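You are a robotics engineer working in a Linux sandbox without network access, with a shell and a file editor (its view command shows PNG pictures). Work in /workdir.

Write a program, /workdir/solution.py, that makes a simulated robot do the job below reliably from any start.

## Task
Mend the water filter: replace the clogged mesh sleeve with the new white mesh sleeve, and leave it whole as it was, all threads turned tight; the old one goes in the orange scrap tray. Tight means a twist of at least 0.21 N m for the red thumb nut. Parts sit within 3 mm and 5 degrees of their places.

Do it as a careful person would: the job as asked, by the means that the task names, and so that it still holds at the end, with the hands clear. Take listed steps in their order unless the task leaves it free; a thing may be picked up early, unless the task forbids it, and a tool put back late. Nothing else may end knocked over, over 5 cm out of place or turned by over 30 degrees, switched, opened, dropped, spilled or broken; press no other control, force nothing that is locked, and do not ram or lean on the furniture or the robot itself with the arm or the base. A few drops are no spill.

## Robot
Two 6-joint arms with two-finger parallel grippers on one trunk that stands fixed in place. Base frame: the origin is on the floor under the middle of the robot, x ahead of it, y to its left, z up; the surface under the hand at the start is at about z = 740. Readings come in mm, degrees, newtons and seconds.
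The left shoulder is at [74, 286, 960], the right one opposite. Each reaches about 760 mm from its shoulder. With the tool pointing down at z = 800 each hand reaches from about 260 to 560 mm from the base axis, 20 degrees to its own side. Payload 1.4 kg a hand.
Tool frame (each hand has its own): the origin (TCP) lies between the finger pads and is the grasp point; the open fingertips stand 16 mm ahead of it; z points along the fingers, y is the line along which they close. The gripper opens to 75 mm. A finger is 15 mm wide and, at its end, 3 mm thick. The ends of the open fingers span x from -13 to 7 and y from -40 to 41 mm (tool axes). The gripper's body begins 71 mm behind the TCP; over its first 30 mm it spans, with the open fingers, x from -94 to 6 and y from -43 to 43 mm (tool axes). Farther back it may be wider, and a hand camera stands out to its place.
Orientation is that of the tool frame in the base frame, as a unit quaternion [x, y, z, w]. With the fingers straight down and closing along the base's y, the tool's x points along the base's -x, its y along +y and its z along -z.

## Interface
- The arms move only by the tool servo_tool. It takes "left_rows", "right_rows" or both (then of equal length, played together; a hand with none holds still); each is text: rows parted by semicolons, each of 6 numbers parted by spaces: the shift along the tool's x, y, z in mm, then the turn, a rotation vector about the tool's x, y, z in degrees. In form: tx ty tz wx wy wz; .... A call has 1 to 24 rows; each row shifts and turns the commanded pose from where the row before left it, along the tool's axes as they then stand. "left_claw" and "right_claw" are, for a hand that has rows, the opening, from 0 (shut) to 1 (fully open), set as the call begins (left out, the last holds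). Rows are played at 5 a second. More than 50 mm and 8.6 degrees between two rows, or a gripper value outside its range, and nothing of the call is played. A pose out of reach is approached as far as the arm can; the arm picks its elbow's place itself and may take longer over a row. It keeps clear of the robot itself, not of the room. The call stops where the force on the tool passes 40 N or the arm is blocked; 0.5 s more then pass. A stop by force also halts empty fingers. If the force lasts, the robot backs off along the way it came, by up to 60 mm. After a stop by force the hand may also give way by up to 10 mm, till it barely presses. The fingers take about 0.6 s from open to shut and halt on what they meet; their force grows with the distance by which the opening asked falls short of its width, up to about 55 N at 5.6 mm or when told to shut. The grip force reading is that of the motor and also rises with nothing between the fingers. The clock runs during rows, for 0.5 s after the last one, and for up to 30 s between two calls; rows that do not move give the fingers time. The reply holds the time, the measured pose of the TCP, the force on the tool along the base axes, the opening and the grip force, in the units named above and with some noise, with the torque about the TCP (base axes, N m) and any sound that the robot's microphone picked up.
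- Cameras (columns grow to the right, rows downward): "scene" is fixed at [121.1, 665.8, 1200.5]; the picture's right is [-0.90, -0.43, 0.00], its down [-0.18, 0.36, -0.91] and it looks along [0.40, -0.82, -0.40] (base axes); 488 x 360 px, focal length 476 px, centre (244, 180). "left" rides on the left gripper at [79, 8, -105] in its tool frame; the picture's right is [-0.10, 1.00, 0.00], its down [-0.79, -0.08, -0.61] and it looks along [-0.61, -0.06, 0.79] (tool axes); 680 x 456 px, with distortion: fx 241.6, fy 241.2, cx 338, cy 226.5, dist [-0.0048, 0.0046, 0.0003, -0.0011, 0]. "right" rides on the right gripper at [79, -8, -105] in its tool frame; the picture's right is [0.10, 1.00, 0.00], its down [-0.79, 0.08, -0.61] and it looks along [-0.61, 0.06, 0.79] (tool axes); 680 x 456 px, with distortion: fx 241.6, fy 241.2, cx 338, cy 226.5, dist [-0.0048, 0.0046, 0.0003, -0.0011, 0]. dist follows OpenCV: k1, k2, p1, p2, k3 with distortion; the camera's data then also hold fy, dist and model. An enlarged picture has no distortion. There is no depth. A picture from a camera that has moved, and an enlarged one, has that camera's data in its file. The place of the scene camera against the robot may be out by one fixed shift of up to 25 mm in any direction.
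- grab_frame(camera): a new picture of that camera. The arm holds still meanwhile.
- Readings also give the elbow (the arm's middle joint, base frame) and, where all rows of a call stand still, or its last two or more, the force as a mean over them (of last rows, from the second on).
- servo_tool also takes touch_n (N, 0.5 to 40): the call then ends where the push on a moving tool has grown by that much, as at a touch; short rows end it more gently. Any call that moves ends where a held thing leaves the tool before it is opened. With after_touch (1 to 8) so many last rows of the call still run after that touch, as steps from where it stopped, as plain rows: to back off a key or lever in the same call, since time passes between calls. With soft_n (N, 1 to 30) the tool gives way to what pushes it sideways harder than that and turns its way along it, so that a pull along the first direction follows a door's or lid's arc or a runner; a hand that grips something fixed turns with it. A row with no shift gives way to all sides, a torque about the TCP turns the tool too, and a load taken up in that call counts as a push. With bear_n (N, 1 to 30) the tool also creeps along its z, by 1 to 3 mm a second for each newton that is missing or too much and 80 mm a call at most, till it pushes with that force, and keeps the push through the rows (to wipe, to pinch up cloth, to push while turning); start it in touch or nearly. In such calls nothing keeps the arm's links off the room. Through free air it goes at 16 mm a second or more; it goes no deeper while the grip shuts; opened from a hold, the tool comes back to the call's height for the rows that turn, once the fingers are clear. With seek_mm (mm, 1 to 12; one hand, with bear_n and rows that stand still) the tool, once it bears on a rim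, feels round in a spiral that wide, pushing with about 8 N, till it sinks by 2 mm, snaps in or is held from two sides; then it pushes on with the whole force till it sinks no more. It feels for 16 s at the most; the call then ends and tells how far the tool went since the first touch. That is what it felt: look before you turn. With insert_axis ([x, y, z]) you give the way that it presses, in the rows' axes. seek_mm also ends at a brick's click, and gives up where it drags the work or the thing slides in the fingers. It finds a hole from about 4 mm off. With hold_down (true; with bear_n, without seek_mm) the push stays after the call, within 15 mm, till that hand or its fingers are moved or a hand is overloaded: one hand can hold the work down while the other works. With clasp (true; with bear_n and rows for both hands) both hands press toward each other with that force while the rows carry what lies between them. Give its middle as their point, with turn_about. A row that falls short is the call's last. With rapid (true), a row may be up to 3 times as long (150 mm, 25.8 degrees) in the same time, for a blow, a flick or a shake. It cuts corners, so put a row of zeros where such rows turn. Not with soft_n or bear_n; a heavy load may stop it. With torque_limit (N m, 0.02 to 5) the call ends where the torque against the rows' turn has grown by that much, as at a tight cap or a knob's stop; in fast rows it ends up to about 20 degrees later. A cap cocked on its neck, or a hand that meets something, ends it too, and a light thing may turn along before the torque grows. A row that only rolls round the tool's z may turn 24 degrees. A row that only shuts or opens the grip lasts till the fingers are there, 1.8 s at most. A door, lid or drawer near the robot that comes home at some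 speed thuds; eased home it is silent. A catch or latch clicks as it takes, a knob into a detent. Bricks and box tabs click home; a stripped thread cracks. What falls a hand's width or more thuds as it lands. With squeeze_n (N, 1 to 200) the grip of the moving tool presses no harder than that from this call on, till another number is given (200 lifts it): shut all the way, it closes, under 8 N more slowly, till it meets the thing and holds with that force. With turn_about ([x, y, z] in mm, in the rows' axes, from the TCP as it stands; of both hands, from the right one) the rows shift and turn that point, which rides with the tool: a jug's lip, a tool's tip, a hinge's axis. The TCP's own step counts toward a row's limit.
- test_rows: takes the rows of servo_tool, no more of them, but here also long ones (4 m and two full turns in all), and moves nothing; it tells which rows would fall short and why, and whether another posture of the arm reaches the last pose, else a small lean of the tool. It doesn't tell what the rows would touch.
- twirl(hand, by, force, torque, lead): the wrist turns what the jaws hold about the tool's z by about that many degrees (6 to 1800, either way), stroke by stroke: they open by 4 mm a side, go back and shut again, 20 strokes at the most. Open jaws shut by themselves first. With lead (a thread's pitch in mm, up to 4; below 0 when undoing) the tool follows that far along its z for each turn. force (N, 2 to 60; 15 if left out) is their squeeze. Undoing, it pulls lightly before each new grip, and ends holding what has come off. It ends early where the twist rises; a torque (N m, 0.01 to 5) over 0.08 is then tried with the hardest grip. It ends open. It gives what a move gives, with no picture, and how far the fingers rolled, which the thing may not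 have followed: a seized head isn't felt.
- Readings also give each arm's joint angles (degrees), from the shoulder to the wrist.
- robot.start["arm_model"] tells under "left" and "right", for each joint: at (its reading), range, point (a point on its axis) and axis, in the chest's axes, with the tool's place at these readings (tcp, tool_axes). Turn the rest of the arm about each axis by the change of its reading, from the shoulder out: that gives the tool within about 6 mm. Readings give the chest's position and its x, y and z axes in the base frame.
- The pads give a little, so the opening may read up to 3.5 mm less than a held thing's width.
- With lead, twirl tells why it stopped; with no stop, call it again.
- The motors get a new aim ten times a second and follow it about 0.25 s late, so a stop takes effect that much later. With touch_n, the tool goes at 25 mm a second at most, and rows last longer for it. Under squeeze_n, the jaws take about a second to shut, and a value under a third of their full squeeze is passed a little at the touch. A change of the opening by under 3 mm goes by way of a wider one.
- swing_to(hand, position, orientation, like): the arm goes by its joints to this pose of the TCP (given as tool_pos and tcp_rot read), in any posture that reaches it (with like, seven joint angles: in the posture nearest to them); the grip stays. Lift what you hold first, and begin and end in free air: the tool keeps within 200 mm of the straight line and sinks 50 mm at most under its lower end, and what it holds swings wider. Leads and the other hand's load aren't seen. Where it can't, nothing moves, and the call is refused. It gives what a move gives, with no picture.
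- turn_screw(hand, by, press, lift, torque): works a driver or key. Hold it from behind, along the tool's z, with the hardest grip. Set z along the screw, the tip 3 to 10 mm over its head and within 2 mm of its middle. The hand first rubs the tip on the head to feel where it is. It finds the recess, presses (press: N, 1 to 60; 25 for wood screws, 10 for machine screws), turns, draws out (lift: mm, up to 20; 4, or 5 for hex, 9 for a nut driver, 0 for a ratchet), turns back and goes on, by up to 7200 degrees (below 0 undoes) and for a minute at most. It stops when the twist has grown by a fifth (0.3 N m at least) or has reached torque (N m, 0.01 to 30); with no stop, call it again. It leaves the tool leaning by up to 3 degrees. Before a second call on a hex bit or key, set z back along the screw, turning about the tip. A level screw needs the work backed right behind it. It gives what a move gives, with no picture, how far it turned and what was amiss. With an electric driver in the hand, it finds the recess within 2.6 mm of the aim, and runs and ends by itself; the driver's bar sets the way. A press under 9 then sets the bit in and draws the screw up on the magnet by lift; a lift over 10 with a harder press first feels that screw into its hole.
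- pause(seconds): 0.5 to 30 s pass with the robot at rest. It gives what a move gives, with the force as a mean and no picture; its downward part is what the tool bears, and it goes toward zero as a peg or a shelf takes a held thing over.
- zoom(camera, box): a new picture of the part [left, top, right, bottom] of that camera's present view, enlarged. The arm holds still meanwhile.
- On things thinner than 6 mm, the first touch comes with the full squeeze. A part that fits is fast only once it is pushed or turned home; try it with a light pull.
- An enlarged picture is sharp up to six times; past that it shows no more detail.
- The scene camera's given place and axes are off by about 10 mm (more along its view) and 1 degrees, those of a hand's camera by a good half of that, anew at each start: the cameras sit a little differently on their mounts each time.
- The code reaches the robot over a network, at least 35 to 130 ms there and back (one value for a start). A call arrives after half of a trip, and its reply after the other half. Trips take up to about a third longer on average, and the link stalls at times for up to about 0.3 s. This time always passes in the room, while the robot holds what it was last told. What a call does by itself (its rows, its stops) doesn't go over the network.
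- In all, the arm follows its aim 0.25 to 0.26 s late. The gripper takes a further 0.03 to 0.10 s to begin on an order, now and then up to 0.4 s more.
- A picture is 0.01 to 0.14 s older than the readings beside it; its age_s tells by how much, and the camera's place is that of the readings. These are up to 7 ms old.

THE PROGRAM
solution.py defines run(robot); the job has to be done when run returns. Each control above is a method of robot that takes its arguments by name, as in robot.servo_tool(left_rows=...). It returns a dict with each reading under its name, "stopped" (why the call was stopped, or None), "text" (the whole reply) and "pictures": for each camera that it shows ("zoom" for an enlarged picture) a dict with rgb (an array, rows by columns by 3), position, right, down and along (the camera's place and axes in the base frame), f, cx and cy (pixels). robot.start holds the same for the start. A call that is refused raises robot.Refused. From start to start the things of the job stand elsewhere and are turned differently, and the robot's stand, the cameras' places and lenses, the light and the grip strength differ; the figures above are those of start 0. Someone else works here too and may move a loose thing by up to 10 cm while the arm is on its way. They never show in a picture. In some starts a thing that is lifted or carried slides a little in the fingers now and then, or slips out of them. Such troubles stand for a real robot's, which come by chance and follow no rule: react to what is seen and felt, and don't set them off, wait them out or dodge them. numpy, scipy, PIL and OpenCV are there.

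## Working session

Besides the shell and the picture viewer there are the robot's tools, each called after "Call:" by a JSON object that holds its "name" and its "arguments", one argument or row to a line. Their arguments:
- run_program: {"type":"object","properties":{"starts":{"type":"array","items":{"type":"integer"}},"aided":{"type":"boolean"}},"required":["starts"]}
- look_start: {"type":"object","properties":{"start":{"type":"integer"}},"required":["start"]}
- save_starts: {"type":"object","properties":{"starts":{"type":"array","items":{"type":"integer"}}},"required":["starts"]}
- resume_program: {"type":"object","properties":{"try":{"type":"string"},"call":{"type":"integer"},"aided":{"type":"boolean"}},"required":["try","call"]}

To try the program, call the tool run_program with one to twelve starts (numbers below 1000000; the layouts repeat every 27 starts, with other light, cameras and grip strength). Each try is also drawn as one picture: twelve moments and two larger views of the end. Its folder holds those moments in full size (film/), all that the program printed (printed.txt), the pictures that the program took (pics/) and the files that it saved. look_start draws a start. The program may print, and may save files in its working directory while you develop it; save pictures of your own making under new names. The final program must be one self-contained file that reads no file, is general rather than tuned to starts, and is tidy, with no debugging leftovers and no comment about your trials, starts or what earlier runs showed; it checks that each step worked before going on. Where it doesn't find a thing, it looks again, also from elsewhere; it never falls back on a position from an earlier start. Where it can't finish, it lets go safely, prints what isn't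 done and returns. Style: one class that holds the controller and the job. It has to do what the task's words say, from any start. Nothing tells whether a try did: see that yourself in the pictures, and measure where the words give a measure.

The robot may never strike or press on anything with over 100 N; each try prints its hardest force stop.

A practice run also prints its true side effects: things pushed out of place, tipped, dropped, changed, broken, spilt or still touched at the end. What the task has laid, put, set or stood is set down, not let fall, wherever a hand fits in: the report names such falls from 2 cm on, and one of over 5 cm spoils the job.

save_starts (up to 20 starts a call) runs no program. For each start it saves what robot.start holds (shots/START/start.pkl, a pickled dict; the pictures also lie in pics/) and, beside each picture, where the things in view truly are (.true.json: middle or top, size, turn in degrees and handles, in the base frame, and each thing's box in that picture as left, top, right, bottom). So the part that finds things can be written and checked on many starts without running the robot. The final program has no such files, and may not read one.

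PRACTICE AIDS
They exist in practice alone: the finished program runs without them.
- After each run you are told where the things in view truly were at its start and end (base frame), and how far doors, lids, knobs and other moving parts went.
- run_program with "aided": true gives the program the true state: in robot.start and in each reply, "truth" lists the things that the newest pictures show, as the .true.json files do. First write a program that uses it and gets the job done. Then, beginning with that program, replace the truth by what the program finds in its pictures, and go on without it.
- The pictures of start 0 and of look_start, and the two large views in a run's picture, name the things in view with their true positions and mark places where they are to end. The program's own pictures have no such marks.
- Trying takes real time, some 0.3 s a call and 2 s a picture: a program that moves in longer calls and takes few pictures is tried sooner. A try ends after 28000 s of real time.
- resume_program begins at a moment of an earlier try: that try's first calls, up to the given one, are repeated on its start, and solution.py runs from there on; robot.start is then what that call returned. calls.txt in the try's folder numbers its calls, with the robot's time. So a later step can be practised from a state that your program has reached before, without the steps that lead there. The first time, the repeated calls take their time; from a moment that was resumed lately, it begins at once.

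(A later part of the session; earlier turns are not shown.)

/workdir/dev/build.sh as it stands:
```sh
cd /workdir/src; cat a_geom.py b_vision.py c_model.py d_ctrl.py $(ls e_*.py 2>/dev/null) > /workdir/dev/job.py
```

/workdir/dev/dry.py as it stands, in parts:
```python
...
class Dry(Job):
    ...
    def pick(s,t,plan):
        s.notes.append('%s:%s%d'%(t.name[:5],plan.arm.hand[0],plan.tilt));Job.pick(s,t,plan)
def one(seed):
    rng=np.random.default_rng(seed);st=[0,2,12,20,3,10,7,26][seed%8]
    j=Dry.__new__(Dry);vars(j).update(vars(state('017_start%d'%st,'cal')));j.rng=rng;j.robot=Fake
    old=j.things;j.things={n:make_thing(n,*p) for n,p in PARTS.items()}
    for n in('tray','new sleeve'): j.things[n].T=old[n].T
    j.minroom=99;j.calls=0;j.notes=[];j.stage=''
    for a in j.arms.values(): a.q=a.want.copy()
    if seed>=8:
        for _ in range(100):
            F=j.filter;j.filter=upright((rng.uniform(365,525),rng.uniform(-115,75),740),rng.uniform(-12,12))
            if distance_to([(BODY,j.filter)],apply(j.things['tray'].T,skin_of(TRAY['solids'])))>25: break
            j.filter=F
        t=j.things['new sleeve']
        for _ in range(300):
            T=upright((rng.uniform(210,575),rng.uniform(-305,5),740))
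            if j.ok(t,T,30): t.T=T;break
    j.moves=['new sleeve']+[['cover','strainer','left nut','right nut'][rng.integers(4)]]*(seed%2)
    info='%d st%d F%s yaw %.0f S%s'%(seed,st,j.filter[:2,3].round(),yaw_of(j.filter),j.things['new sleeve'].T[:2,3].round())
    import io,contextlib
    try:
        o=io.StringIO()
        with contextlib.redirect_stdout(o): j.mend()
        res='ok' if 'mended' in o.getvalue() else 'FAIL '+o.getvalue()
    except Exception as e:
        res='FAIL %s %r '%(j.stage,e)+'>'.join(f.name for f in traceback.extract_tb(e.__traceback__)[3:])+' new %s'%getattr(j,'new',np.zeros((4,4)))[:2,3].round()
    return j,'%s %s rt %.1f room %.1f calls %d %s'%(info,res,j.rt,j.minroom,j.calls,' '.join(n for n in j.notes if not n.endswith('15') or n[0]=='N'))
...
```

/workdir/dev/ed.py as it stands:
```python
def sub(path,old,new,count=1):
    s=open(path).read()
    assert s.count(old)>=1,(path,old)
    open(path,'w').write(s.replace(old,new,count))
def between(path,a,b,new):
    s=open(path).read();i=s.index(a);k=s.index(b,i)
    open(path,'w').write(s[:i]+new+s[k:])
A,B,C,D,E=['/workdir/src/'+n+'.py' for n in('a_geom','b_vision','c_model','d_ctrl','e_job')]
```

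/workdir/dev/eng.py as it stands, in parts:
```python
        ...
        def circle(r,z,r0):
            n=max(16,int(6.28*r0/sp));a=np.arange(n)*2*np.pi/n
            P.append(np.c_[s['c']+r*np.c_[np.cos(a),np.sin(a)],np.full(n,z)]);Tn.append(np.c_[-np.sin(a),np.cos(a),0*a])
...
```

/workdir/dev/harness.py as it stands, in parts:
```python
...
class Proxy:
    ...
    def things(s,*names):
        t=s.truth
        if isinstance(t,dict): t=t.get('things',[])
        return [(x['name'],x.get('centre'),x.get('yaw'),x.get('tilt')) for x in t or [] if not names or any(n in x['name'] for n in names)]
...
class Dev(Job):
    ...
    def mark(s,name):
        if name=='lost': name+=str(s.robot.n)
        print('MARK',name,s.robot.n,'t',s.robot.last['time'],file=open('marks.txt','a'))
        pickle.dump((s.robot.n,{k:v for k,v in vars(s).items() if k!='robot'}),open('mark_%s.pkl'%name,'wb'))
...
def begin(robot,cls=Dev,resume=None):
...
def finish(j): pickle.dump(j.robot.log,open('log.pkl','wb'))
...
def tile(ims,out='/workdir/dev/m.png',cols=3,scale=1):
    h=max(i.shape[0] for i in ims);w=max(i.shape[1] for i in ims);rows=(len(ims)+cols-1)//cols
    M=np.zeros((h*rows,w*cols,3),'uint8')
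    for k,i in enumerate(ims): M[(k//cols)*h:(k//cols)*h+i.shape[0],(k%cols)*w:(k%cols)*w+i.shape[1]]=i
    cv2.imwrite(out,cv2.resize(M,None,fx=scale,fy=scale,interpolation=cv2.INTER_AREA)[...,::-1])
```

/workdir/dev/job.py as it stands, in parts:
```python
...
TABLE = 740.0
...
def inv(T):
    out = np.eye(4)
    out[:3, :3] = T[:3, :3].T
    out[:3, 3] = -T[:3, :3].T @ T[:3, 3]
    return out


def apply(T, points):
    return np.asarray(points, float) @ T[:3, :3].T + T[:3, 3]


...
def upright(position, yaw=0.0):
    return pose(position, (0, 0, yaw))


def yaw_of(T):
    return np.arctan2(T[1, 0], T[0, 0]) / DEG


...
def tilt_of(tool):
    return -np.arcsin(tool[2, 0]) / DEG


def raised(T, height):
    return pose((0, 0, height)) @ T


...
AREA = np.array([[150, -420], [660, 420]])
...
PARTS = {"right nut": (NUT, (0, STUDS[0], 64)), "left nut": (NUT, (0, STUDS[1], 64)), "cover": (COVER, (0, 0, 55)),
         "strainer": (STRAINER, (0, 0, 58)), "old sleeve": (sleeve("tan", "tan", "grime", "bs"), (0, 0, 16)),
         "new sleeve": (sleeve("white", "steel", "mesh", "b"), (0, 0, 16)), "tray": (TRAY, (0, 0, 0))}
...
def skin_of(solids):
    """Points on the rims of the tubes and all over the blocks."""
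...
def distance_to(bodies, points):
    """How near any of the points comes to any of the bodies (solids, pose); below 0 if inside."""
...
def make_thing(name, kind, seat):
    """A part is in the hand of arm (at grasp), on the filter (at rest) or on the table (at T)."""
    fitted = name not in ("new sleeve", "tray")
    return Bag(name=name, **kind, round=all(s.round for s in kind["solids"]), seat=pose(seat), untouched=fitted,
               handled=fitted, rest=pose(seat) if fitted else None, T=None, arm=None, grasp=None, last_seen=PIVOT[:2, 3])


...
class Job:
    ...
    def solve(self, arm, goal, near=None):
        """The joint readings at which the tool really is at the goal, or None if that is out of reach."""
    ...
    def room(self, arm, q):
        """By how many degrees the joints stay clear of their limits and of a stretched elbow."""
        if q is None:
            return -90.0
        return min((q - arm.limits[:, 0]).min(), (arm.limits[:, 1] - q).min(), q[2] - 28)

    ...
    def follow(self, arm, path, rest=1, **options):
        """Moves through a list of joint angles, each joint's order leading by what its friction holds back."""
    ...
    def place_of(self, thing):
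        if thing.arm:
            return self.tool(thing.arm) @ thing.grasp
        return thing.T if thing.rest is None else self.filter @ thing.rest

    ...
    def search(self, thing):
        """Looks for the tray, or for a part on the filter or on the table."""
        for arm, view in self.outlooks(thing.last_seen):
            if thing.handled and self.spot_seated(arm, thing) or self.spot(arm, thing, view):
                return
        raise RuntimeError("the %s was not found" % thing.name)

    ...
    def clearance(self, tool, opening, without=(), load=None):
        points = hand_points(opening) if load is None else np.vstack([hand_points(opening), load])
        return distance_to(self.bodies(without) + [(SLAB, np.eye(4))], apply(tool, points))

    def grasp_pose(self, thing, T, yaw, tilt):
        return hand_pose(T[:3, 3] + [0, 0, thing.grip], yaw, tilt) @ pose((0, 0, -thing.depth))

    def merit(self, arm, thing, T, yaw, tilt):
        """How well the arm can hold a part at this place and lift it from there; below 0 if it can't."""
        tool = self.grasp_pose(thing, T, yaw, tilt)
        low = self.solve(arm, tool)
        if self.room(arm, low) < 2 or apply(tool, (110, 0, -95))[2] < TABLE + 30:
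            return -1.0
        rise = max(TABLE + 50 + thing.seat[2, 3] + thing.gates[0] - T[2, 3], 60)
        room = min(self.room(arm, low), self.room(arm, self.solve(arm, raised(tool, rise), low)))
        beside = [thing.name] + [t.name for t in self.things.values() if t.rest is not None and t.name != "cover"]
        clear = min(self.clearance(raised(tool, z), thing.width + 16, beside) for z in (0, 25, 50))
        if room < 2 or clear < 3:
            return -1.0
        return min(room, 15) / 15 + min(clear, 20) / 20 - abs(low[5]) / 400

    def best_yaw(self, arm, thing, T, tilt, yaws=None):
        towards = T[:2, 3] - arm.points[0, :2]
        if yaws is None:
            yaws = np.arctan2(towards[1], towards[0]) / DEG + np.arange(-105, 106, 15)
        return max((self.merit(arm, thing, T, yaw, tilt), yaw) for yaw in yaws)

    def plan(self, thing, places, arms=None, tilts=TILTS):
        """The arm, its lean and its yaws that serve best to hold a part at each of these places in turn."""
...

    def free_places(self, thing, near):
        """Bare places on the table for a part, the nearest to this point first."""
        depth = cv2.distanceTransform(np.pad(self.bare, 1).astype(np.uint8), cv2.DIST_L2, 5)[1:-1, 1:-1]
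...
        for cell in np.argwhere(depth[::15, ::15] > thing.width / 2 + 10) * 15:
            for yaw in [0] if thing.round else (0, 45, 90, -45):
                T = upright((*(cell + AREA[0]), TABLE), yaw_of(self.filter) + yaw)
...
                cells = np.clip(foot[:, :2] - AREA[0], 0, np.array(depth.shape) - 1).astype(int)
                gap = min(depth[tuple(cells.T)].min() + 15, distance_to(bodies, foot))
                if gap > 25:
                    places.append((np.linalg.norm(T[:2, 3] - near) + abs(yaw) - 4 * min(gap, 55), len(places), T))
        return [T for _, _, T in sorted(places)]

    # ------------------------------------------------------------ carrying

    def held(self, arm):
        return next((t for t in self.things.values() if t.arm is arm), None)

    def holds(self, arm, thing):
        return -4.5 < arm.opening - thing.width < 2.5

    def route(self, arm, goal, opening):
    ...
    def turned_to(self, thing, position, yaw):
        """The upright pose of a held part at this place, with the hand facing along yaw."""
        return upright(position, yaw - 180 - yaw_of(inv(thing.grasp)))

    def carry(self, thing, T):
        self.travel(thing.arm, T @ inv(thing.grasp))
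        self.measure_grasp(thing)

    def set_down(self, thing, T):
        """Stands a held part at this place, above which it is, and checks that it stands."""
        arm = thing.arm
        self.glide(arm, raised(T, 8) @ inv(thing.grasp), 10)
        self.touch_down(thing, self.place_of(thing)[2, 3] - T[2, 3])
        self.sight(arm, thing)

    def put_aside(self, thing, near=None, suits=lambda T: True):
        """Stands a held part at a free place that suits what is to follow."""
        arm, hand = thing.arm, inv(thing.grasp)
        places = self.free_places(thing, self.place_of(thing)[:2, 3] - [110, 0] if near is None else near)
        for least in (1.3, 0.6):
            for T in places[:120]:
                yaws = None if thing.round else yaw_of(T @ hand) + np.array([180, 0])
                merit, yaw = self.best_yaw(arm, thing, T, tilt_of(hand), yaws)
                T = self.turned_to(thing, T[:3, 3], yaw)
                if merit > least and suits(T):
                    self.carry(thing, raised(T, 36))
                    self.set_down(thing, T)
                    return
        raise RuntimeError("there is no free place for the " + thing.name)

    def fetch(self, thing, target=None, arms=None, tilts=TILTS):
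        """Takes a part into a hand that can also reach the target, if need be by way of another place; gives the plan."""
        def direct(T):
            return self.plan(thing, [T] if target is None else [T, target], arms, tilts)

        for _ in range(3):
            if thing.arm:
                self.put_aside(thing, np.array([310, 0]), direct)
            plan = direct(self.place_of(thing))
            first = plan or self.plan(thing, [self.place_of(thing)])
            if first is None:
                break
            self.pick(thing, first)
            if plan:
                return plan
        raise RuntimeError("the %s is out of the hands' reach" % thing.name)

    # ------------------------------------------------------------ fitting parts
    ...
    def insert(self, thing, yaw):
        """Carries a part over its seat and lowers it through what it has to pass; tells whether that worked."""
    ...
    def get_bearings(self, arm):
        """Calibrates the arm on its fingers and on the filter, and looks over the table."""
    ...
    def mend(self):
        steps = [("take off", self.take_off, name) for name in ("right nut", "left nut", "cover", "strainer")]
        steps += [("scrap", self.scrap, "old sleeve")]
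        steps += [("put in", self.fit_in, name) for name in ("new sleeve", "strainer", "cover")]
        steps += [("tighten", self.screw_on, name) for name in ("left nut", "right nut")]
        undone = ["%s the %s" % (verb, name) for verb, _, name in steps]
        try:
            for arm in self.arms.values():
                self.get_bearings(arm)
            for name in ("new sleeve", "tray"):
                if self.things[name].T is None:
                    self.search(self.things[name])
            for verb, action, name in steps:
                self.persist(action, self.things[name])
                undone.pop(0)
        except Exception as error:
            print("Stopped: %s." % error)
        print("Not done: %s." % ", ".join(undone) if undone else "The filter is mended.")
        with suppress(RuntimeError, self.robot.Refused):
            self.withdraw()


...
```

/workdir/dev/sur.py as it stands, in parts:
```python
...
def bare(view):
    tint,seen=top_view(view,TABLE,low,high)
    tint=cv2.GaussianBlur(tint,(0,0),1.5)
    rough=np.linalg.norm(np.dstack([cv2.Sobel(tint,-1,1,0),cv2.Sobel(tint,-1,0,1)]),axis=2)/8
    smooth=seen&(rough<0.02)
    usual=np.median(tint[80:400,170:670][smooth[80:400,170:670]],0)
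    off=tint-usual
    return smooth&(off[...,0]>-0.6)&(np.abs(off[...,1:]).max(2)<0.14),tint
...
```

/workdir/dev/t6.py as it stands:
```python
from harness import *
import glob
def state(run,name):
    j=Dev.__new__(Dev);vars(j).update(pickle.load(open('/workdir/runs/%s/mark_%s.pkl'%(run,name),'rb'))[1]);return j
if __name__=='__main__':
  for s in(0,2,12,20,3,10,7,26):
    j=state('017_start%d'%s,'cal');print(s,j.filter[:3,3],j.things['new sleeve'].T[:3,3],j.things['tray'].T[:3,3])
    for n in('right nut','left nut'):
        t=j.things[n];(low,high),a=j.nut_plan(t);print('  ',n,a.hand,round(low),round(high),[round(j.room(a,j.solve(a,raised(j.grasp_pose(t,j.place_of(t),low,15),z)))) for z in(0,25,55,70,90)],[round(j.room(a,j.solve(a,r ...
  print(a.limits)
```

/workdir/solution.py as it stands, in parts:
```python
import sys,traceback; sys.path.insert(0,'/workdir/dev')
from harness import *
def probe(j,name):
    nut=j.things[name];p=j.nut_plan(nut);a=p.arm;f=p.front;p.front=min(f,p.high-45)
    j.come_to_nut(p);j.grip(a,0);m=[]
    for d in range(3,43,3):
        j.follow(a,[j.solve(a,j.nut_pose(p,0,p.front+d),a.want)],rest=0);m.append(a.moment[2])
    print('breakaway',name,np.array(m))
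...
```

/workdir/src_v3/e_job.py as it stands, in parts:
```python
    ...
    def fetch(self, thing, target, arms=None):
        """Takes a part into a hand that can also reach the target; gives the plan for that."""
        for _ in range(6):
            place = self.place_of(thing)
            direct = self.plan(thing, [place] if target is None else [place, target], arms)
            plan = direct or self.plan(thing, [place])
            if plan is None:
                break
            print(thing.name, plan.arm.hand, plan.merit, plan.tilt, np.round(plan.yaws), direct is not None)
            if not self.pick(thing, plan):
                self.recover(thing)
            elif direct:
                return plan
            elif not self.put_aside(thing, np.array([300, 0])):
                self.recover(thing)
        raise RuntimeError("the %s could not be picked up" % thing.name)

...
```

View /workdir/dev/m.png

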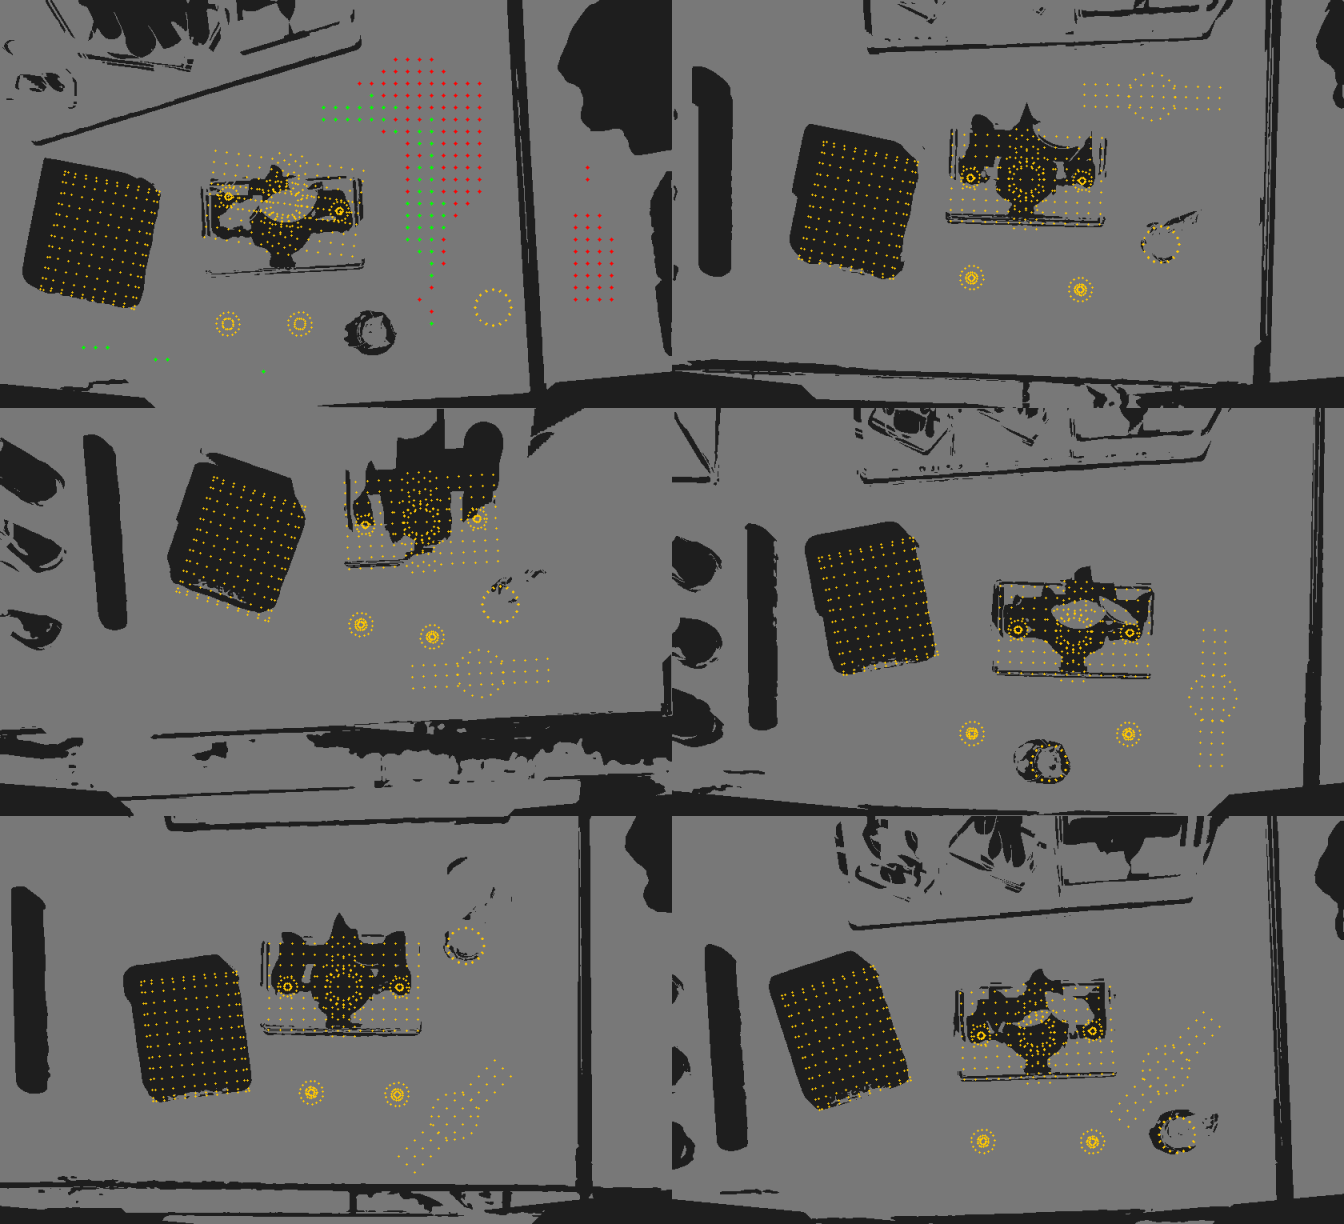

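```bash
cd /workdir/dev && export OMP_NUM_THREADS=1 && cat > t15.py <<'E'
from dry import *
j,r=one(12);t=j.things['cover'];print(t.arm and t.arm.hand,t.T,j.notes)
if not t.arm: t.rest=t.seat;t.T=None;p=j.plan(t,[j.place_of(t)]);j.pick(t,p);print(p.arm.hand,p.tilt,p.yaws)
hand=inv(t.grasp);t0=time.time()
P=j.free_places(t,j.place_of(t)[:2,3]-[110,0]);print(time.time()-t0)
for T in P[:120:4]:
    out=[]
    for y in yaw_of(T@hand)+np.array([180,0]):
        tool=j.grasp_pose(t,T,y,tilt_of(hand));out.append((round(y),round(j.room(t.arm,j.solve(t.arm,tool))),round(j.merit(t.arm,t,T,y,tilt_of(hand)),1)))
    print(T[:2,3],out)
print(t.arm.limits.T)
E
python3 t15.py | sed 's/np.float64//g'
```

```text
None [[  0.99   0.13   0.   405.13]
 [ -0.13   0.99   0.    64.88]
 [  0.     0.     1.   855.  ]
 [  0.     0.     0.     1.  ]] ['cover:l15']
left 15 ((-7.456310771045729),)
2.4842731952667236
[195.  90.] [(353, 35, -1.0), (173, -20, -1.0)]
[210. 210.] [(353, 21, -1.0), (173, -46, -1.0)]
[510. -75.] [(353, -90, -1.0), (173, -90, -1.0)]
[ 375. -120.] [(83, -90, -1.0), (-97, 8, -1.0)]
[ 480. -120.] [(308, -90, -1.0), (128, -90, -1.0)]
[ 495. -105.] [(353, -90, -1.0), (173, -90, -1.0)]
[ 360. -120.] [(83, -90, -1.0), (-97, 17, -1.0)]
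[ 495. -120.] [(308, -90, -1.0), (128, -90, -1.0)]
[510. -45.] [(353, -90, -1.0), (173, -90, -1.0)]
[525. -15.] [(353, -90, -1.0), (173, -90, -1.0)]
[ 510. -120.] [(308, -90, -1.0), (128, -90, -1.0)]
[ 450. -120.] [(83, -90, -1.0), (-97, -90, -1.0)]
[ 345. -120.] [(83, -19, -1.0), (-97, 25, -1.0)]
[ 540. -105.] [(353, -90, -1.0), (173, -90, -1.0)]
[ 465. -120.] [(83, -90, -1.0), (-97, -90, -1.0)]
[ 450. -135.] [(83, -90, -1.0), (-97, -90, -1.0)]
[ 435. -105.] [(308, -90, -1.0), (128, -90, -1.0)]
[ 510. -105.] [(308, -90, -1.0), (128, -90, -1.0)]
[ 480. -120.] [(83, -90, -1.0), (-97, -90, -1.0)]
[525.  15.] [(353, -90, -1.0), (173, -90, -1.0)]
[ 450. -150.] [(83, -90, -1.0), (-97, -90, -1.0)]
[ 420. -150.] [(83, -90, -1.0), (-97, -90, -1.0)]
[ 315. -120.] [(83, -22, -1.0), (-97, 36, -1.0)]
[ 480. -120.] [(353, -90, -1.0), (173, -90, -1.0)]
[ 435. -105.] [(83, -90, -1.0), (-97, -90, -1.0)]
[ 480. -105.] [(83, -90, -1.0), (-97, -90, -1.0)]
[ 525. -120.] [(308, -90, -1.0), (128, -90, -1.0)]
[ 345. -105.] [(83, -18, -1.0), (-97, 32, -1.0)]
[ 480. -150.] [(83, -90, -1.0), (-97, -90, -1.0)]
[ 510. -120.] [(353, -90, -1.0), (173, -90, -1.0)]
[[-148.  -88.    2.  -88.    2. -118.]
 [ 173.  118.  175.   88.  178.  118.]]
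```

```bash
cd /workdir/dev && export OMP_NUM_THREADS=1 && cat >> t15.py <<'E'
print()
for xy in((315,-120),(345,-105),(360,-120)):
    T=upright((*xy,740));tool=j.grasp_pose(t,T,-97,15);a=t.arm;low=j.solve(a,tool)
    print(xy,[round(j.room(a,j.solve(a,raised(tool,z),low))) for z in(0,50,100,125,152)],j.solve(a,raised(tool,152),low),[round(j.clearance(raised(tool,z),75,['cover'])) for z in(0,25,50)])
E
python3 t15.py | tail -3
```

```text
(315, -120) [36, 29, 18, 12, 0] [ 56.05  58.06  28.1   85.74  77.32 -39.56] [25, 36, 47]
(345, -105) [32, 26, 15, 6, -90] None [25, 36, 57]
(360, -120) [18, 9, -90, -90, -90] None [23, 44, 58]
```

```bash
cd /workdir && cat > /tmp/e4.py <<'E'
from ed import *
between(E,'        rise = max(TABLE + 50','    def best_yaw','''        rise = max(TABLE + 50 + thing.seat[2, 3] + thing.gates[0] - T[2, 3], 60)
        high = self.room(arm, self.solve(arm, raised(tool, rise), low))
        cramped = high < 2 and T[2, 3] < TABLE + 10
        if cramped:
            high = self.room(arm, self.solve(arm, raised(tool, 80), low))
        room = min(self.room(arm, low), high)
        beside = [thing.name] + [t.name for t in self.things.values() if t.rest is not None and t.name != "cover"]
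        clear = min(self.clearance(raised(tool, z), thing.width + 16, beside) for z in (0, 25, 50))
        if room < 2 or clear < 3:
            return -1.0
        return (min(room, 15) / 15 + min(clear, 20) / 20 - abs(low[5]) / 400) * (0.45 if cramped else 1)

''')
between(E,'    def free_places','    # ------------------------------------------------------------ carrying','''    def free_places(self, thing, near):
        """Bare places on the table for a part, before the filter or beside it; the nearest to this point first."""
        depth = cv2.distanceTransform(np.pad(self.bare, 1).astype(np.uint8), cv2.DIST_L2, 5)[1:-1, 1:-1]
        patches = cv2.connectedComponents((depth > 5).astype(np.uint8))[1]
        depth *= patches == np.bincount(patches[patches > 0], minlength=1).argmax()
        skin, bodies, places = skin_of(thing.solids)[:, :2], self.bodies([thing.name]), []
        for spot in np.argwhere(depth[::15, ::15] > thing.width / 2 + 10) * 15 + AREA[0]:
            behind = max(spot[0] - self.filter[0, 3], 0)
            for yaw in [0] if thing.round else range(-60, 91, 30):
                T = upright((*spot, TABLE), yaw_of(self.filter) + yaw)
                foot = apply(T, np.column_stack([skin, np.full(len(skin), 3)]))
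                cells = np.clip(foot[:, :2] - AREA[0], 0, np.array(depth.shape) - 1).astype(int)
                gap = depth[tuple(cells.T)].min() + 15
                if behind < 90 and gap > 25 and (gap := min(gap, distance_to(bodies, foot))) > 25:
                    places.append((np.linalg.norm(spot - near) + abs(yaw) + 2 * behind - 4 * min(gap, 55), T))
        return [T for _, T in sorted(places, key=lambda place: place[0])]

''')
sub(E,'places[:120]','places[:300]')
E
PYTHONPATH=dev python3 /tmp/e4.py && bash dev/build.sh && python3 --version && export OMP_NUM_THREADS=1 && cd dev && (timeout 570 python3 dry.py 12 20 > /tmp/d1 2>&1 & timeout 570 python3 dry.py 20 28 > /tmp/d2 2>&1; wait; cat /tmp/d1 /tmp/d2)
```

```text
Python 3.13.15
12 st3 F[405.  65.] yaw -7 S[ 275. -197.] ok rt 1.4 room 3.4 calls 214 new s:l25 new s:r25 Nl15:225 Nr15:225
13 st10 F[ 407. -100.] yaw 11 S[ 434. -304.] ok rt 1.0 room 4.0 calls 215 old s:l25 Nr15:225 Nr15:225
14 st7 F[498. -46.] yaw 5 S[ 233. -104.] ok rt 0.9 room 1.9 calls 214 cover:r25 strai:l25 old s:l25 new s:l35 new s:l35 strai:r25 cover:r25 Nl15:220 Nr15:220
15 st26 F[372.  -6.] yaw -8 S[ 472. -198.] FAIL Stopped: there is no free place for the cover.
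Not done: take off the cover, take off the strainer, scrap the old sleeve, put in the new sleeve, put in the strainer, put in the cover, tighten the left nut, tighten the right nut.
 rt 0.5 room 2.7 calls 74 
16 st0 F[493. -87.] yaw 11 S[ 345. -287.] ok rt 0.9 room 2.1 calls 211 old s:l25 Nr15:220 Nr15:220
17 st2 F[500. -84.] yaw 1 S[ 344. -238.] ok rt 0.8 room 6.4 calls 229 cover:r25 old s:l35 cover:r25 Nl15:155 Nr15:220
18 st12 F[429.  21.] yaw -5 S[240.  -4.] ok rt 1.0 room 6.3 calls 212 new s:l-10 Nl15:220 Nr15:220
19 st20 F[375. -56.] yaw 5 S[ 495. -138.] FAIL Stopped: there is no free place for the cover.
Not done: take off the cover, take off the strainer, scrap the old sleeve, put in the new sleeve, put in the strainer, put in the cover, tighten the left nut, tighten the right nut.
 rt 0.7 room 2.7 calls 75 
20 st3 F[410. -27.] yaw -9 S[ 401. -178.] FAIL Stopped: there is no free place for the cover.
Not done: take off the cover, take off the strainer, scrap the old sleeve, put in the new sleeve, put in the strainer, put in the cover, tighten the left nut, tighten the right nut.
 rt 0.6 room 3.2 calls 73 
21 st10 F[433. -94.] yaw 11 S[ 457. -244.] ok rt 1.1 room 3.8 calls 216 old s:l35 Nr15:225 Nr15:225
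22 st7 F[470. -28.] yaw 12 S[ 229. -133.] ok rt 1.3 room -0.2 calls 221 cover:r25 strai:l25 old s:l25 new s:l35 new s:l-10 strai:l25 cover:r25 Nl15:225 Nr15:220
23 st26 F[476.   7.] yaw -9 S[ 252. -102.] ok rt 1.0 room 3.0 calls 216 Nl15:220 Nr15:220
24 st0 F[505. -99.] yaw 6 S[360. -13.] ok rt 0.9 room 2.7 calls 210 old s:l35 Nr15:210 Nr15:220
25 st2 F[ 391. -115.] yaw -7 S[ 344. -304.] ok rt 1.1 room 3.2 calls 216 Nr15:220 Nr15:225
26 st12 F[444. -70.] yaw -10 S[ 272. -133.] ok rt 1.1 room -1.6 calls 222 old s:l25 new s:r-25 cover:r25 Nl15:175 Nr15:220
27 st20 F[477. -55.] yaw -9 S[328. -16.] ok rt 0.7 room 2.4 calls 222 old s:l25 Nl15:205 Nr15:225
```

```bash
cd /workdir && cat > /tmp/e5.py <<'E'
from ed import *
between(E,'    def put_aside','    def fetch','''    def put_aside(self, thing, near=None, suits=lambda T: True):
        """Stands a held part at a free place that suits what is to follow."""
        T, yaw = self.choose_place(thing.arm, thing, inv(thing.grasp), near, suits)
        T = self.turned_to(thing, T[:3, 3], yaw)
        self.carry(thing, raised(T, 36))
        self.set_down(thing, T)

''')
sub(E,'''    # ------------------------------------------------------------ carrying
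''','''    def choose_place(self, arm, thing, hand, near=None, suits=lambda T: True):
        """A free place for a part, which the tool holds at the pose hand, and the tool's yaw there."""
        places = self.free_places(thing, self.place_of(thing)[:2, 3] - [110, 0] if near is None else near)
        for least, T in product((1.3, 0.6), places[:300]):
            yaws = None if thing.round else yaw_of(T @ hand) + np.array([180, 0])
            merit, yaw = self.best_yaw(arm, thing, T, tilt_of(hand), yaws)
            if merit > least and suits(T):
                return T, yaw
        raise RuntimeError("there is no free place for the " + thing.name)

    def reserve_place(self, thing):
        """Keeps a place free for a bulky part, so that the parts before it don't take up the room."""
        seat = self.place_of(thing)
        plan = self.plan(thing, [seat])
        if plan is None:
            raise RuntimeError("the %s is out of the hands' reach" % thing.name)
        hand = inv(seat) @ self.grasp_pose(thing, seat, plan.yaws[0], plan.tilt)
        thing.reserved = self.choose_place(plan.arm, thing, hand)[0]

    # ------------------------------------------------------------ carrying
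''')
sub(E,'''        skin, bodies, places = skin_of(thing.solids)[:, :2], self.bodies([thing.name]), []
''','''        skin, bodies, places = skin_of(thing.solids)[:, :2], self.bodies([thing.name]), []
        bodies += [(t.solids, t.reserved) for t in self.things.values() if t.untouched and t.reserved is not None]
''')
sub(D,'grasp=None, last_seen','grasp=None, reserved=None,\n               last_seen')
sub(E,'''            for verb, action, name in steps:
''','''            with suppress(RuntimeError):
                self.reserve_place(self.things["cover"])
            for verb, action, name in steps:
''')
sub(E,'''        if plan is None:
            raise RuntimeError("the %s is out of the hands' reach" % thing.name)
        hand = inv(seat) @ self.grasp_pose(thing, seat, plan.yaws[0], plan.tilt)
        thing.reserved = self.choose_place(plan.arm, thing, hand)[0]
''','''        if plan:
            hand = inv(seat) @ self.grasp_pose(thing, seat, plan.yaws[0], plan.tilt)
            thing.reserved = self.choose_place(plan.arm, thing, hand)[0]
''')
Y='/workdir/dev/dry.py'
sub(Y,"    if seed>=8:\n","""    if seed>=8:
        x,y=(j.filter[:2,3]-AREA[0]).astype(int);j.bare=j.bare.copy();j.bare[x-75:x+100,y-115:y+105]=True
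        x,y=(j.things['new sleeve'].T[:2,3]-AREA[0]).astype(int);j.bare[max(x-35,45):x+65,max(y-45,95):y+40]=True
""")
E
PYTHONPATH=dev python3 /tmp/e5.py && bash dev/build.sh && export OMP_NUM_THREADS=1 && cd dev && (for s in 12 15 19 20 28 29 30; do timeout 570 python3 dry.py $s $((s+1)); done > /tmp/d1 2>&1 & timeout 570 python3 dry.py 31 38 > /tmp/d2 2>&1; wait; cat /tmp/d1 /tmp/d2)
```

```text
12 st3 F[405.  65.] yaw -7 S[ 275. -197.] ok rt 1.4 room 3.4 calls 214 new s:l25 new s:r25 Nl15:225 Nr15:225
15 st26 F[372.  -6.] yaw -8 S[ 472. -198.] ok rt 1.1 room 2.7 calls 220 new s:r25 Nl15:220 Nr15:225
19 st20 F[375. -56.] yaw 5 S[ 495. -138.] ok rt 1.4 room 2.7 calls 221 Nl15:220 Nr15:225
20 st3 F[410. -27.] yaw -9 S[ 401. -178.] ok rt 1.6 room 3.2 calls 216 Nl15:225 Nr15:225
28 st3 F[501.  53.] yaw 6 S[ 222. -289.] ok rt 1.2 room 1.0 calls 230 cover:l25 strai:l25 old s:l25 new s:r-10 new s:r35 strai:l25 cover:l25 Nl15:200 right:r22 Nr22:110
29 st10 F[407. -90.] yaw -12 S[ 219. -231.] ok rt 2.0 room 0.6 calls 232 old s:l25 new s:r-10 new s:r-10 cover:r-25 cover:r-10 Nr15:225 Nr15:225
30 st7 F[417. -94.] yaw -2 S[ 532. -257.] ok rt 1.5 room 1.1 calls 209 Nr15:220 Nr15:225
31 st26 F[ 510. -102.] yaw 4 S[382. -95.] ok rt 1.2 room 3.6 calls 226 cover:r25 strai:r25 old s:l35 new s:r25 new s:r25 cover:r25 left :r22 left :r22 Nr22:130 Nr15:220
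32 st0 F[371. -71.] yaw 3 S[ 540. -302.] ok rt 1.1 room 4.6 calls 213 Nr15:220 Nr15:220
33 st2 F[ 379. -101.] yaw -5 S[258. -73.] ok rt 1.5 room 3.1 calls 216 strai:l-25 Nr15:220 Nr15:225
34 st12 F[366.  51.] yaw -6 S[ 448. -155.] ok rt 1.5 room 5.7 calls 213 new s:r25 Nl15:220 Nr15:220
35 st20 F[419. -28.] yaw 10 S[ 556. -275.] ok rt 1.3 room 1.4 calls 224 Nl15:220 Nr15:225
36 st3 F[394. -39.] yaw 9 S[ 530. -229.] ok rt 1.6 room 3.2 calls 217 Nl15:225 Nr15:225
37 st10 F[477. -54.] yaw -1 S[ 568. -285.] ok rt 1.4 room 3.6 calls 228 old s:l35 new s:r25 new s:r25 left :l22 Nl22:150 Nr15:225
```

```bash
cd /workdir && cp dev/job.py solution.py && cp -r src src_v5
```

```text
(no output)
```

Call:
{"name": "run_program", "arguments": {
  "starts": [100,102]
}}

```text
start 100: the program ran to its end; ended at 409 s after 169 calls; force stops 0; side effects: none; picture: runs/019_start100/film.png
truly, at the start (base frame, mm): 
truly, at the end (base frame, mm): 
Stopped: there is no free place for the cover.
Not done: take off the cover, take off the strainer, scrap the old sleeve, put in the new sleeve, put in the strainer, put in the cover, tighten the left nut, tighten the right nut.

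start 102: the program ran to its end; ended at 893 s after 447 calls; force stops 0; side effects: none; picture: runs/019_start102/film.png
truly, at the start (base frame, mm): 
truly, at the end (base frame, mm): 
The filter is mended.
```

View /workdir/runs/019_start100/film.png

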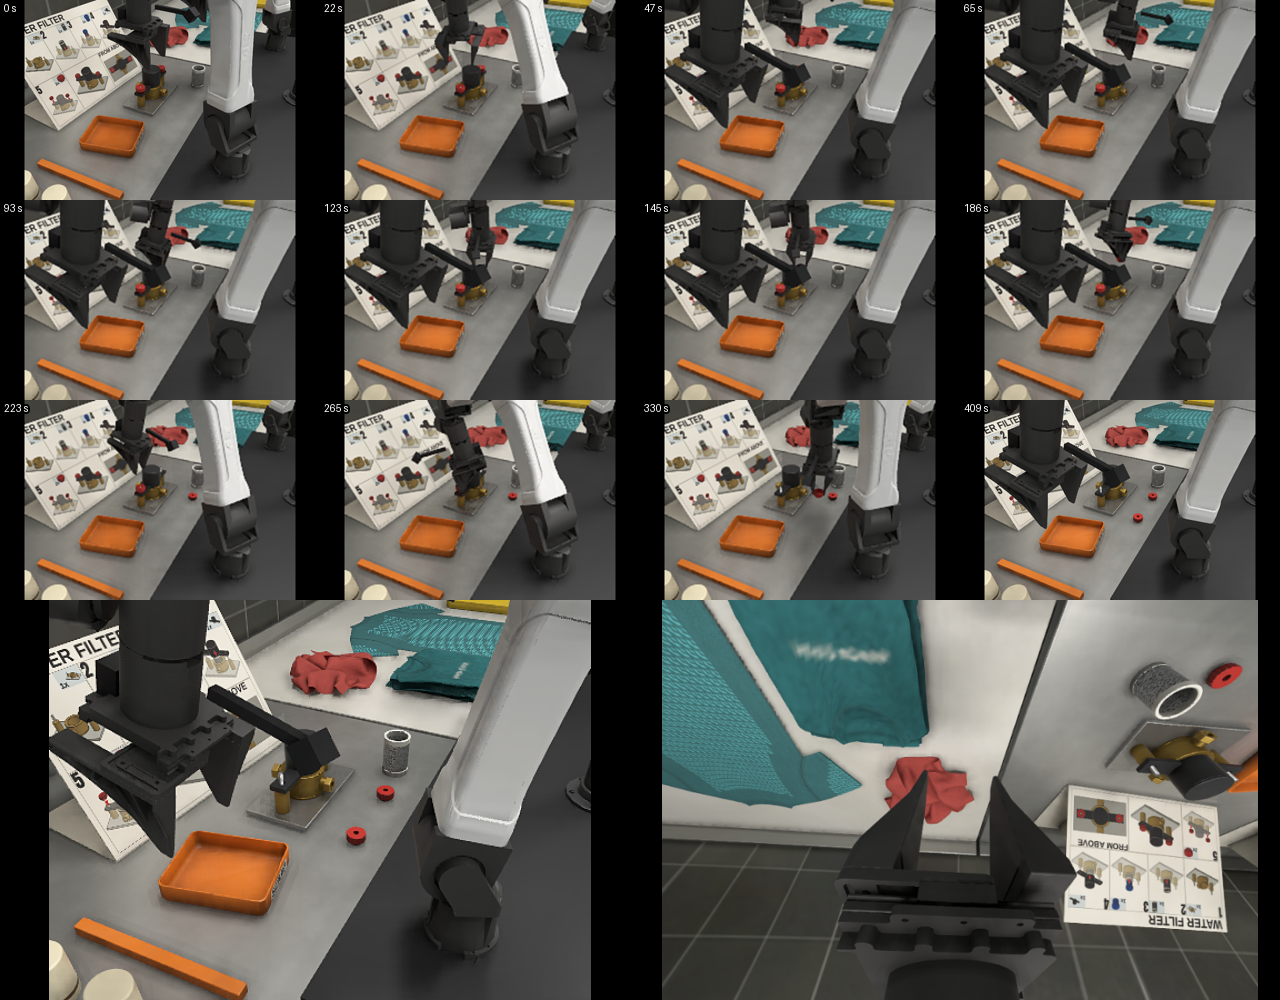

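```bash
cd /workdir && ls runs/019_start100/pics | head -60 | tr '\n' ' '; cat runs/019_start100/pics/$(ls runs/019_start100/pics | grep json | head -1); sed -n 1,3p runs/019_start100/calls.txt | cut -c1-200
```

```text
000_left.json 000_left.png 000_right.json 000_right.png 000_scene.json 000_scene.png 003_zoom.json 003_zoom.png 006_zoom.json 006_zoom.png 008_zoom.json 008_zoom.png 009_zoom.json 009_zoom.png 012_zoom.json 012_zoom.png 016_zoom.json 016_zoom.png 019_zoom.json 019_zoom.png 021_zoom.json 021_zoom.png 022_zoom.json 022_zoom.png 025_zoom.json 025_zoom.png 026_zoom.json 026_zoom.png 030_zoom.json 030_zoom.png 032_zoom.json 032_zoom.png 035_zoom.json 035_zoom.png 036_zoom.json 036_zoom.png 039_zoom.json 039_zoom.png 043_zoom.json 043_zoom.png 046_zoom.json 046_zoom.png 048_zoom.json 048_zoom.png 051_zoom.json 051_zoom.png 056_zoom.json 056_zoom.png 058_zoom.json 058_zoom.png 107_zoom.json 107_zoom.png 112_zoom.json 112_zoom.png 119_zoom.json 119_zoom.png 126_zoom.json 126_zoom.png 128_zoom.json 128_zoom.png {"position": [220.4, 158.2, 1073.1], "right": [0.0973, 0.9951, -0.0138], "down": [0.7861, -0.0683, 0.6144], "along": [0.6104, -0.0706, -0.7889], "f": 241.6, "cx": 338.0, "cy": 226.5, "fy": 241.2, "dist": [-0.0048, 0.0046, 0.0003, -0.0011, 0], "model": "radial", "age_s": 0.051}1 3.3 s servo_tool
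2 4.9 s servo_tool
3 5.0 s zoom
```

```bash
cd /workdir && cat > solution.py <<'E'
import sys,traceback; sys.path.insert(0,'/workdir/dev')
from harness import *
def run(robot):
    j=begin(robot)
    try:
        for a in j.arms.values(): j.get_bearings(a)
        for n in('new sleeve','tray'):
            if j.things[n].T is None: print('search',n);j.search(j.things[n])
        j.mark('cal');print(j.filter[:2,3],j.things['new sleeve'].T[:2,3],j.things['tray'].T[:2,3])
    except Exception: traceback.print_exc(file=sys.stdout)
    finally: finish(j)
E
```

```text
(no output)
```

Call:
{"name": "run_program", "arguments": {
  "starts": [19,1,5,14,15,16,17,18,22,23,24,25],
  "aided": true
}}

```text
start 19: the program ran to its end; ended at 69 s after 41 calls; force stops 0; side effects: none; picture: runs/020_start19/film.png
truly, at the start (base frame, mm): 
truly, at the end (base frame, mm): 
[385.42  14.72] [ 271.65 -123.28] [379.6 247.2]

start 1: the program ran to its end; ended at 59 s after 38 calls; force stops 0; side effects: none; picture: runs/020_start1/film.png
truly, at the start (base frame, mm): 
truly, at the end (base frame, mm): 
[445.91  43.95] [ 431.31 -122.65] [415.67 280.  ]

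start 5: the program ran to its end; ended at 66 s after 40 calls; force stops 0; side effects: none; picture: runs/020_start5/film.png
truly, at the start (base frame, mm): 
truly, at the end (base frame, mm): 
[ 437.03 -105.8 ] [577.2  -68.47] [513.  130.8]

start 14: the program ran to its end; ended at 70 s after 39 calls; force stops 0; side effects: none; picture: runs/020_start14/film.png
truly, at the start (base frame, mm): white mesh sleeve middle [304.0, -227.0, 776.0], turned -123.0 degrees; filter cover middle [390.0, 10.0, 822.0], turned -90.0 degrees; red thumb nut middle [390.0, 80.0, 813.0], turned -90.0 degrees; red thumb nut middle [390.0, -60.0, 813.0], turned -90.0 degrees; scrap tray top [317.0, 213.0, 744.0], turned -84.0 degrees; filter body middle [390.0, 10.0, 781.0], turned -90.0 degrees; orange scrap tray middle [317.0, 213.0, 755.0], turned -84.0 degrees; filter leaflet middle [644.0, -39.0, 873.0], turned -96.0 degrees; hold-down bar middle [380.0, 395.0, 748.0], turned 2.0 degrees
truly, at the end (base frame, mm): 
[384.66   8.37] [ 289.54 -226.03] [317.11 217.33]

start 15: the program ran to its end; ended at 64 s after 42 calls; force stops 0; side effects: none; picture: runs/020_start15/film.png
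truly, at the start (base frame, mm): 
truly, at the end (base frame, mm): 
[ 491.07 -111.75] [ 371.85 -152.55] [577.45 126.  ]

start 16: the program ran to its end; ended at 68 s after 39 calls; force stops 0; side effects: none; picture: runs/020_start16/film.png
truly, at the start (base frame, mm): white mesh sleeve middle [504.0, -83.0, 776.0], turned -56.0 degrees; filter cover middle [390.0, 10.0, 822.0], turned -90.0 degrees; red thumb nut middle [390.0, 80.0, 813.0], turned -90.0 degrees; red thumb nut middle [390.0, -60.0, 813.0], turned -90.0 degrees; scrap tray top [347.0, 255.0, 744.0], turned -115.0 degrees; folded teal t-shirt middle [311.0, -562.0, 771.0], turned -89.0 degrees; folded teal t-shirt middle [314.0, -558.0, 750.0], turned -91.0 degrees; filter body middle [390.0, 10.0, 781.0], turned -90.0 degrees; orange scrap tray middle [347.0, 255.0, 755.0], turned -115.0 degrees; red tea towel middle [580.0, -469.0, 758.0]; hold-down bar middle [380.0, 395.0, 748.0], turned 2.0 degrees
truly, at the end (base frame, mm): 
[384.72  18.98] [492.42 -79.37] [351.43 266.  ]

start 17: the program ran to its end; ended at 59 s after 36 calls; force stops 0; side effects: none; picture: runs/020_start17/film.png
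truly, at the start (base frame, mm): 
truly, at the end (base frame, mm): 
[441.64  57.08] [ 377.45 -116.64] [425. 303.]

start 18: the program ran to its end; ended at 69 s after 39 calls; force stops 0; side effects: none; picture: runs/020_start18/film.png
truly, at the start (base frame, mm): 
truly, at the end (base frame, mm): 
[389.17 -31.33] [ 364.4  -212.12] [365.2 205.6]

start 22: the program ran to its end; ended at 63 s after 44 calls; force stops 0; side effects: none; picture: runs/020_start22/film.png
truly, at the start (base frame, mm): 
truly, at the end (base frame, mm): 
[483.79  68.92] [ 402.94 -122.96] [397. 247.]

start 23: the program ran to its end; ended at 71 s after 40 calls; force stops 0; side effects: none; picture: runs/020_start23/film.png
truly, at the start (base frame, mm): 
truly, at the end (base frame, mm): 
[453.54 -69.53] [ 529.73 -238.12] [427.33 144.67]

start 24: the program ran to its end; ended at 71 s after 39 calls; force stops 0; side effects: none; picture: runs/020_start24/film.png
truly, at the start (base frame, mm): 
truly, at the end (base frame, mm): 
[384.16 -46.58] [ 322.12 -238.54] [398. 153.]

start 25: the program ran to its end; ended at 61 s after 36 calls; force stops 0; side effects: none; picture: runs/020_start25/film.png
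truly, at the start (base frame, mm): 
truly, at the end (base frame, mm): 
[440.   64.3] [304.96 -43.56] [346.   279.43]
```

```bash
cd /workdir && cp dev/job.py solution.py && cat > /tmp/e6.py <<'E'
from ed import *
Y='/workdir/dev/dry.py'
sub(Y,"st=[0,2,12,20,3,10,7,26][seed%8]","st=RUNS[seed%len(RUNS)]")
sub(Y,"state('017_start%d'%st,'cal')","state(st,'cal')")
sub(Y,"def one(seed)","RUNS=['020_start%d'%s for s in(19,1,5,14,15,16,17,18,22,23,24,25)]+['017_start%d'%s for s in(0,2,12,20,3,10,7,26)]+['018_start%d'%s for s in(4,6,8,9,11,13)]\ndef one(seed)")
sub(Y,"if seed>=8:","if seed>=26:")
sub(Y,"'%d st%d F%s","'%d %s F%s")
E
PYTHONPATH=dev python3 /tmp/e6.py; cd dev; export OMP_NUM_THREADS=1; cat > t15.py <<'E'
from dry import *
ims=[]
def pic(j):
    im=np.dstack([j.bare*90+30]*3).astype('uint8')
    for solids,T in j.bodies():
        for p in apply(T,skin_of(solids)): cv2.circle(im,(int(p[1]-AREA[0,1]),int(p[0]-AREA[0,0])),1,(255,200,0),-1)
    return im
for st in [RUNS[int(a)] for a in sys.argv[1:]]:
    j=Dry.__new__(Dry);vars(j).update(vars(state(st,'cal')))
    old=j.things;j.things={n:make_thing(n,*p) for n,p in PARTS.items()}
    for n in('tray','new sleeve'): j.things[n].T=old[n].T
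    t=j.things['cover'];im=pic(j);seat=j.place_of(t);t0=time.time()
    P=j.free_places(t,seat[:2,3]-[110,0]);cnt={}
    for h,a in j.arms.items():
        plan=j.plan(t,[seat],[a])
        if not plan: continue
        hand=inv(seat)@j.grasp_pose(t,seat,plan.yaws[0],plan.tilt);cnt[h]=[round(plan.merit,1),0,0]
        for T in P:
            m,y=j.best_yaw(a,t,T,plan.tilt,yaw_of(T@hand)+np.array([180,0]))
            cnt[h][1]+=m>1.3;cnt[h][2]+=m>.6
            p=(int(T[1,3]-AREA[0,1])+3*(h=='left'),int(T[0,3]-AREA[0,0]))
            cv2.circle(im,p,1,(0,0,0),-1)
            if m>.6: cv2.circle(im,p,3,(0,255,0) if h=='left' else (255,0,0),-1)
    print(st,len(P),str(cnt).replace('np.int64','').replace('np.float64',''),flush=True)
    ims.append(im[::-1,::-1])
tile(ims,cols=2,scale=.8)
E
python3 t15.py 0 3 5 7 10 11
```

```text
020_start19 242 {'left': [(2.1), 0, 0], 'right': [(2.1), (129), (130)]}
020_start14 253 {'left': [(2.1), (32), (45)], 'right': [(2.1), (100), (103)]}
020_start16 501 {'left': [(2.1), (3), (26)], 'right': [(2.1), (234), (249)]}
020_start18 221 {'left': [(2.0), (1), (3)], 'right': [(2.1), (11), (12)]}
020_start24 278 {'left': [(2.1), (11), (11)], 'right': [(2.1), (45), (46)]}
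020_start25 333 {'left': [(2.1), (36), (71)], 'right': [(1.9), (194), (254)]}
```

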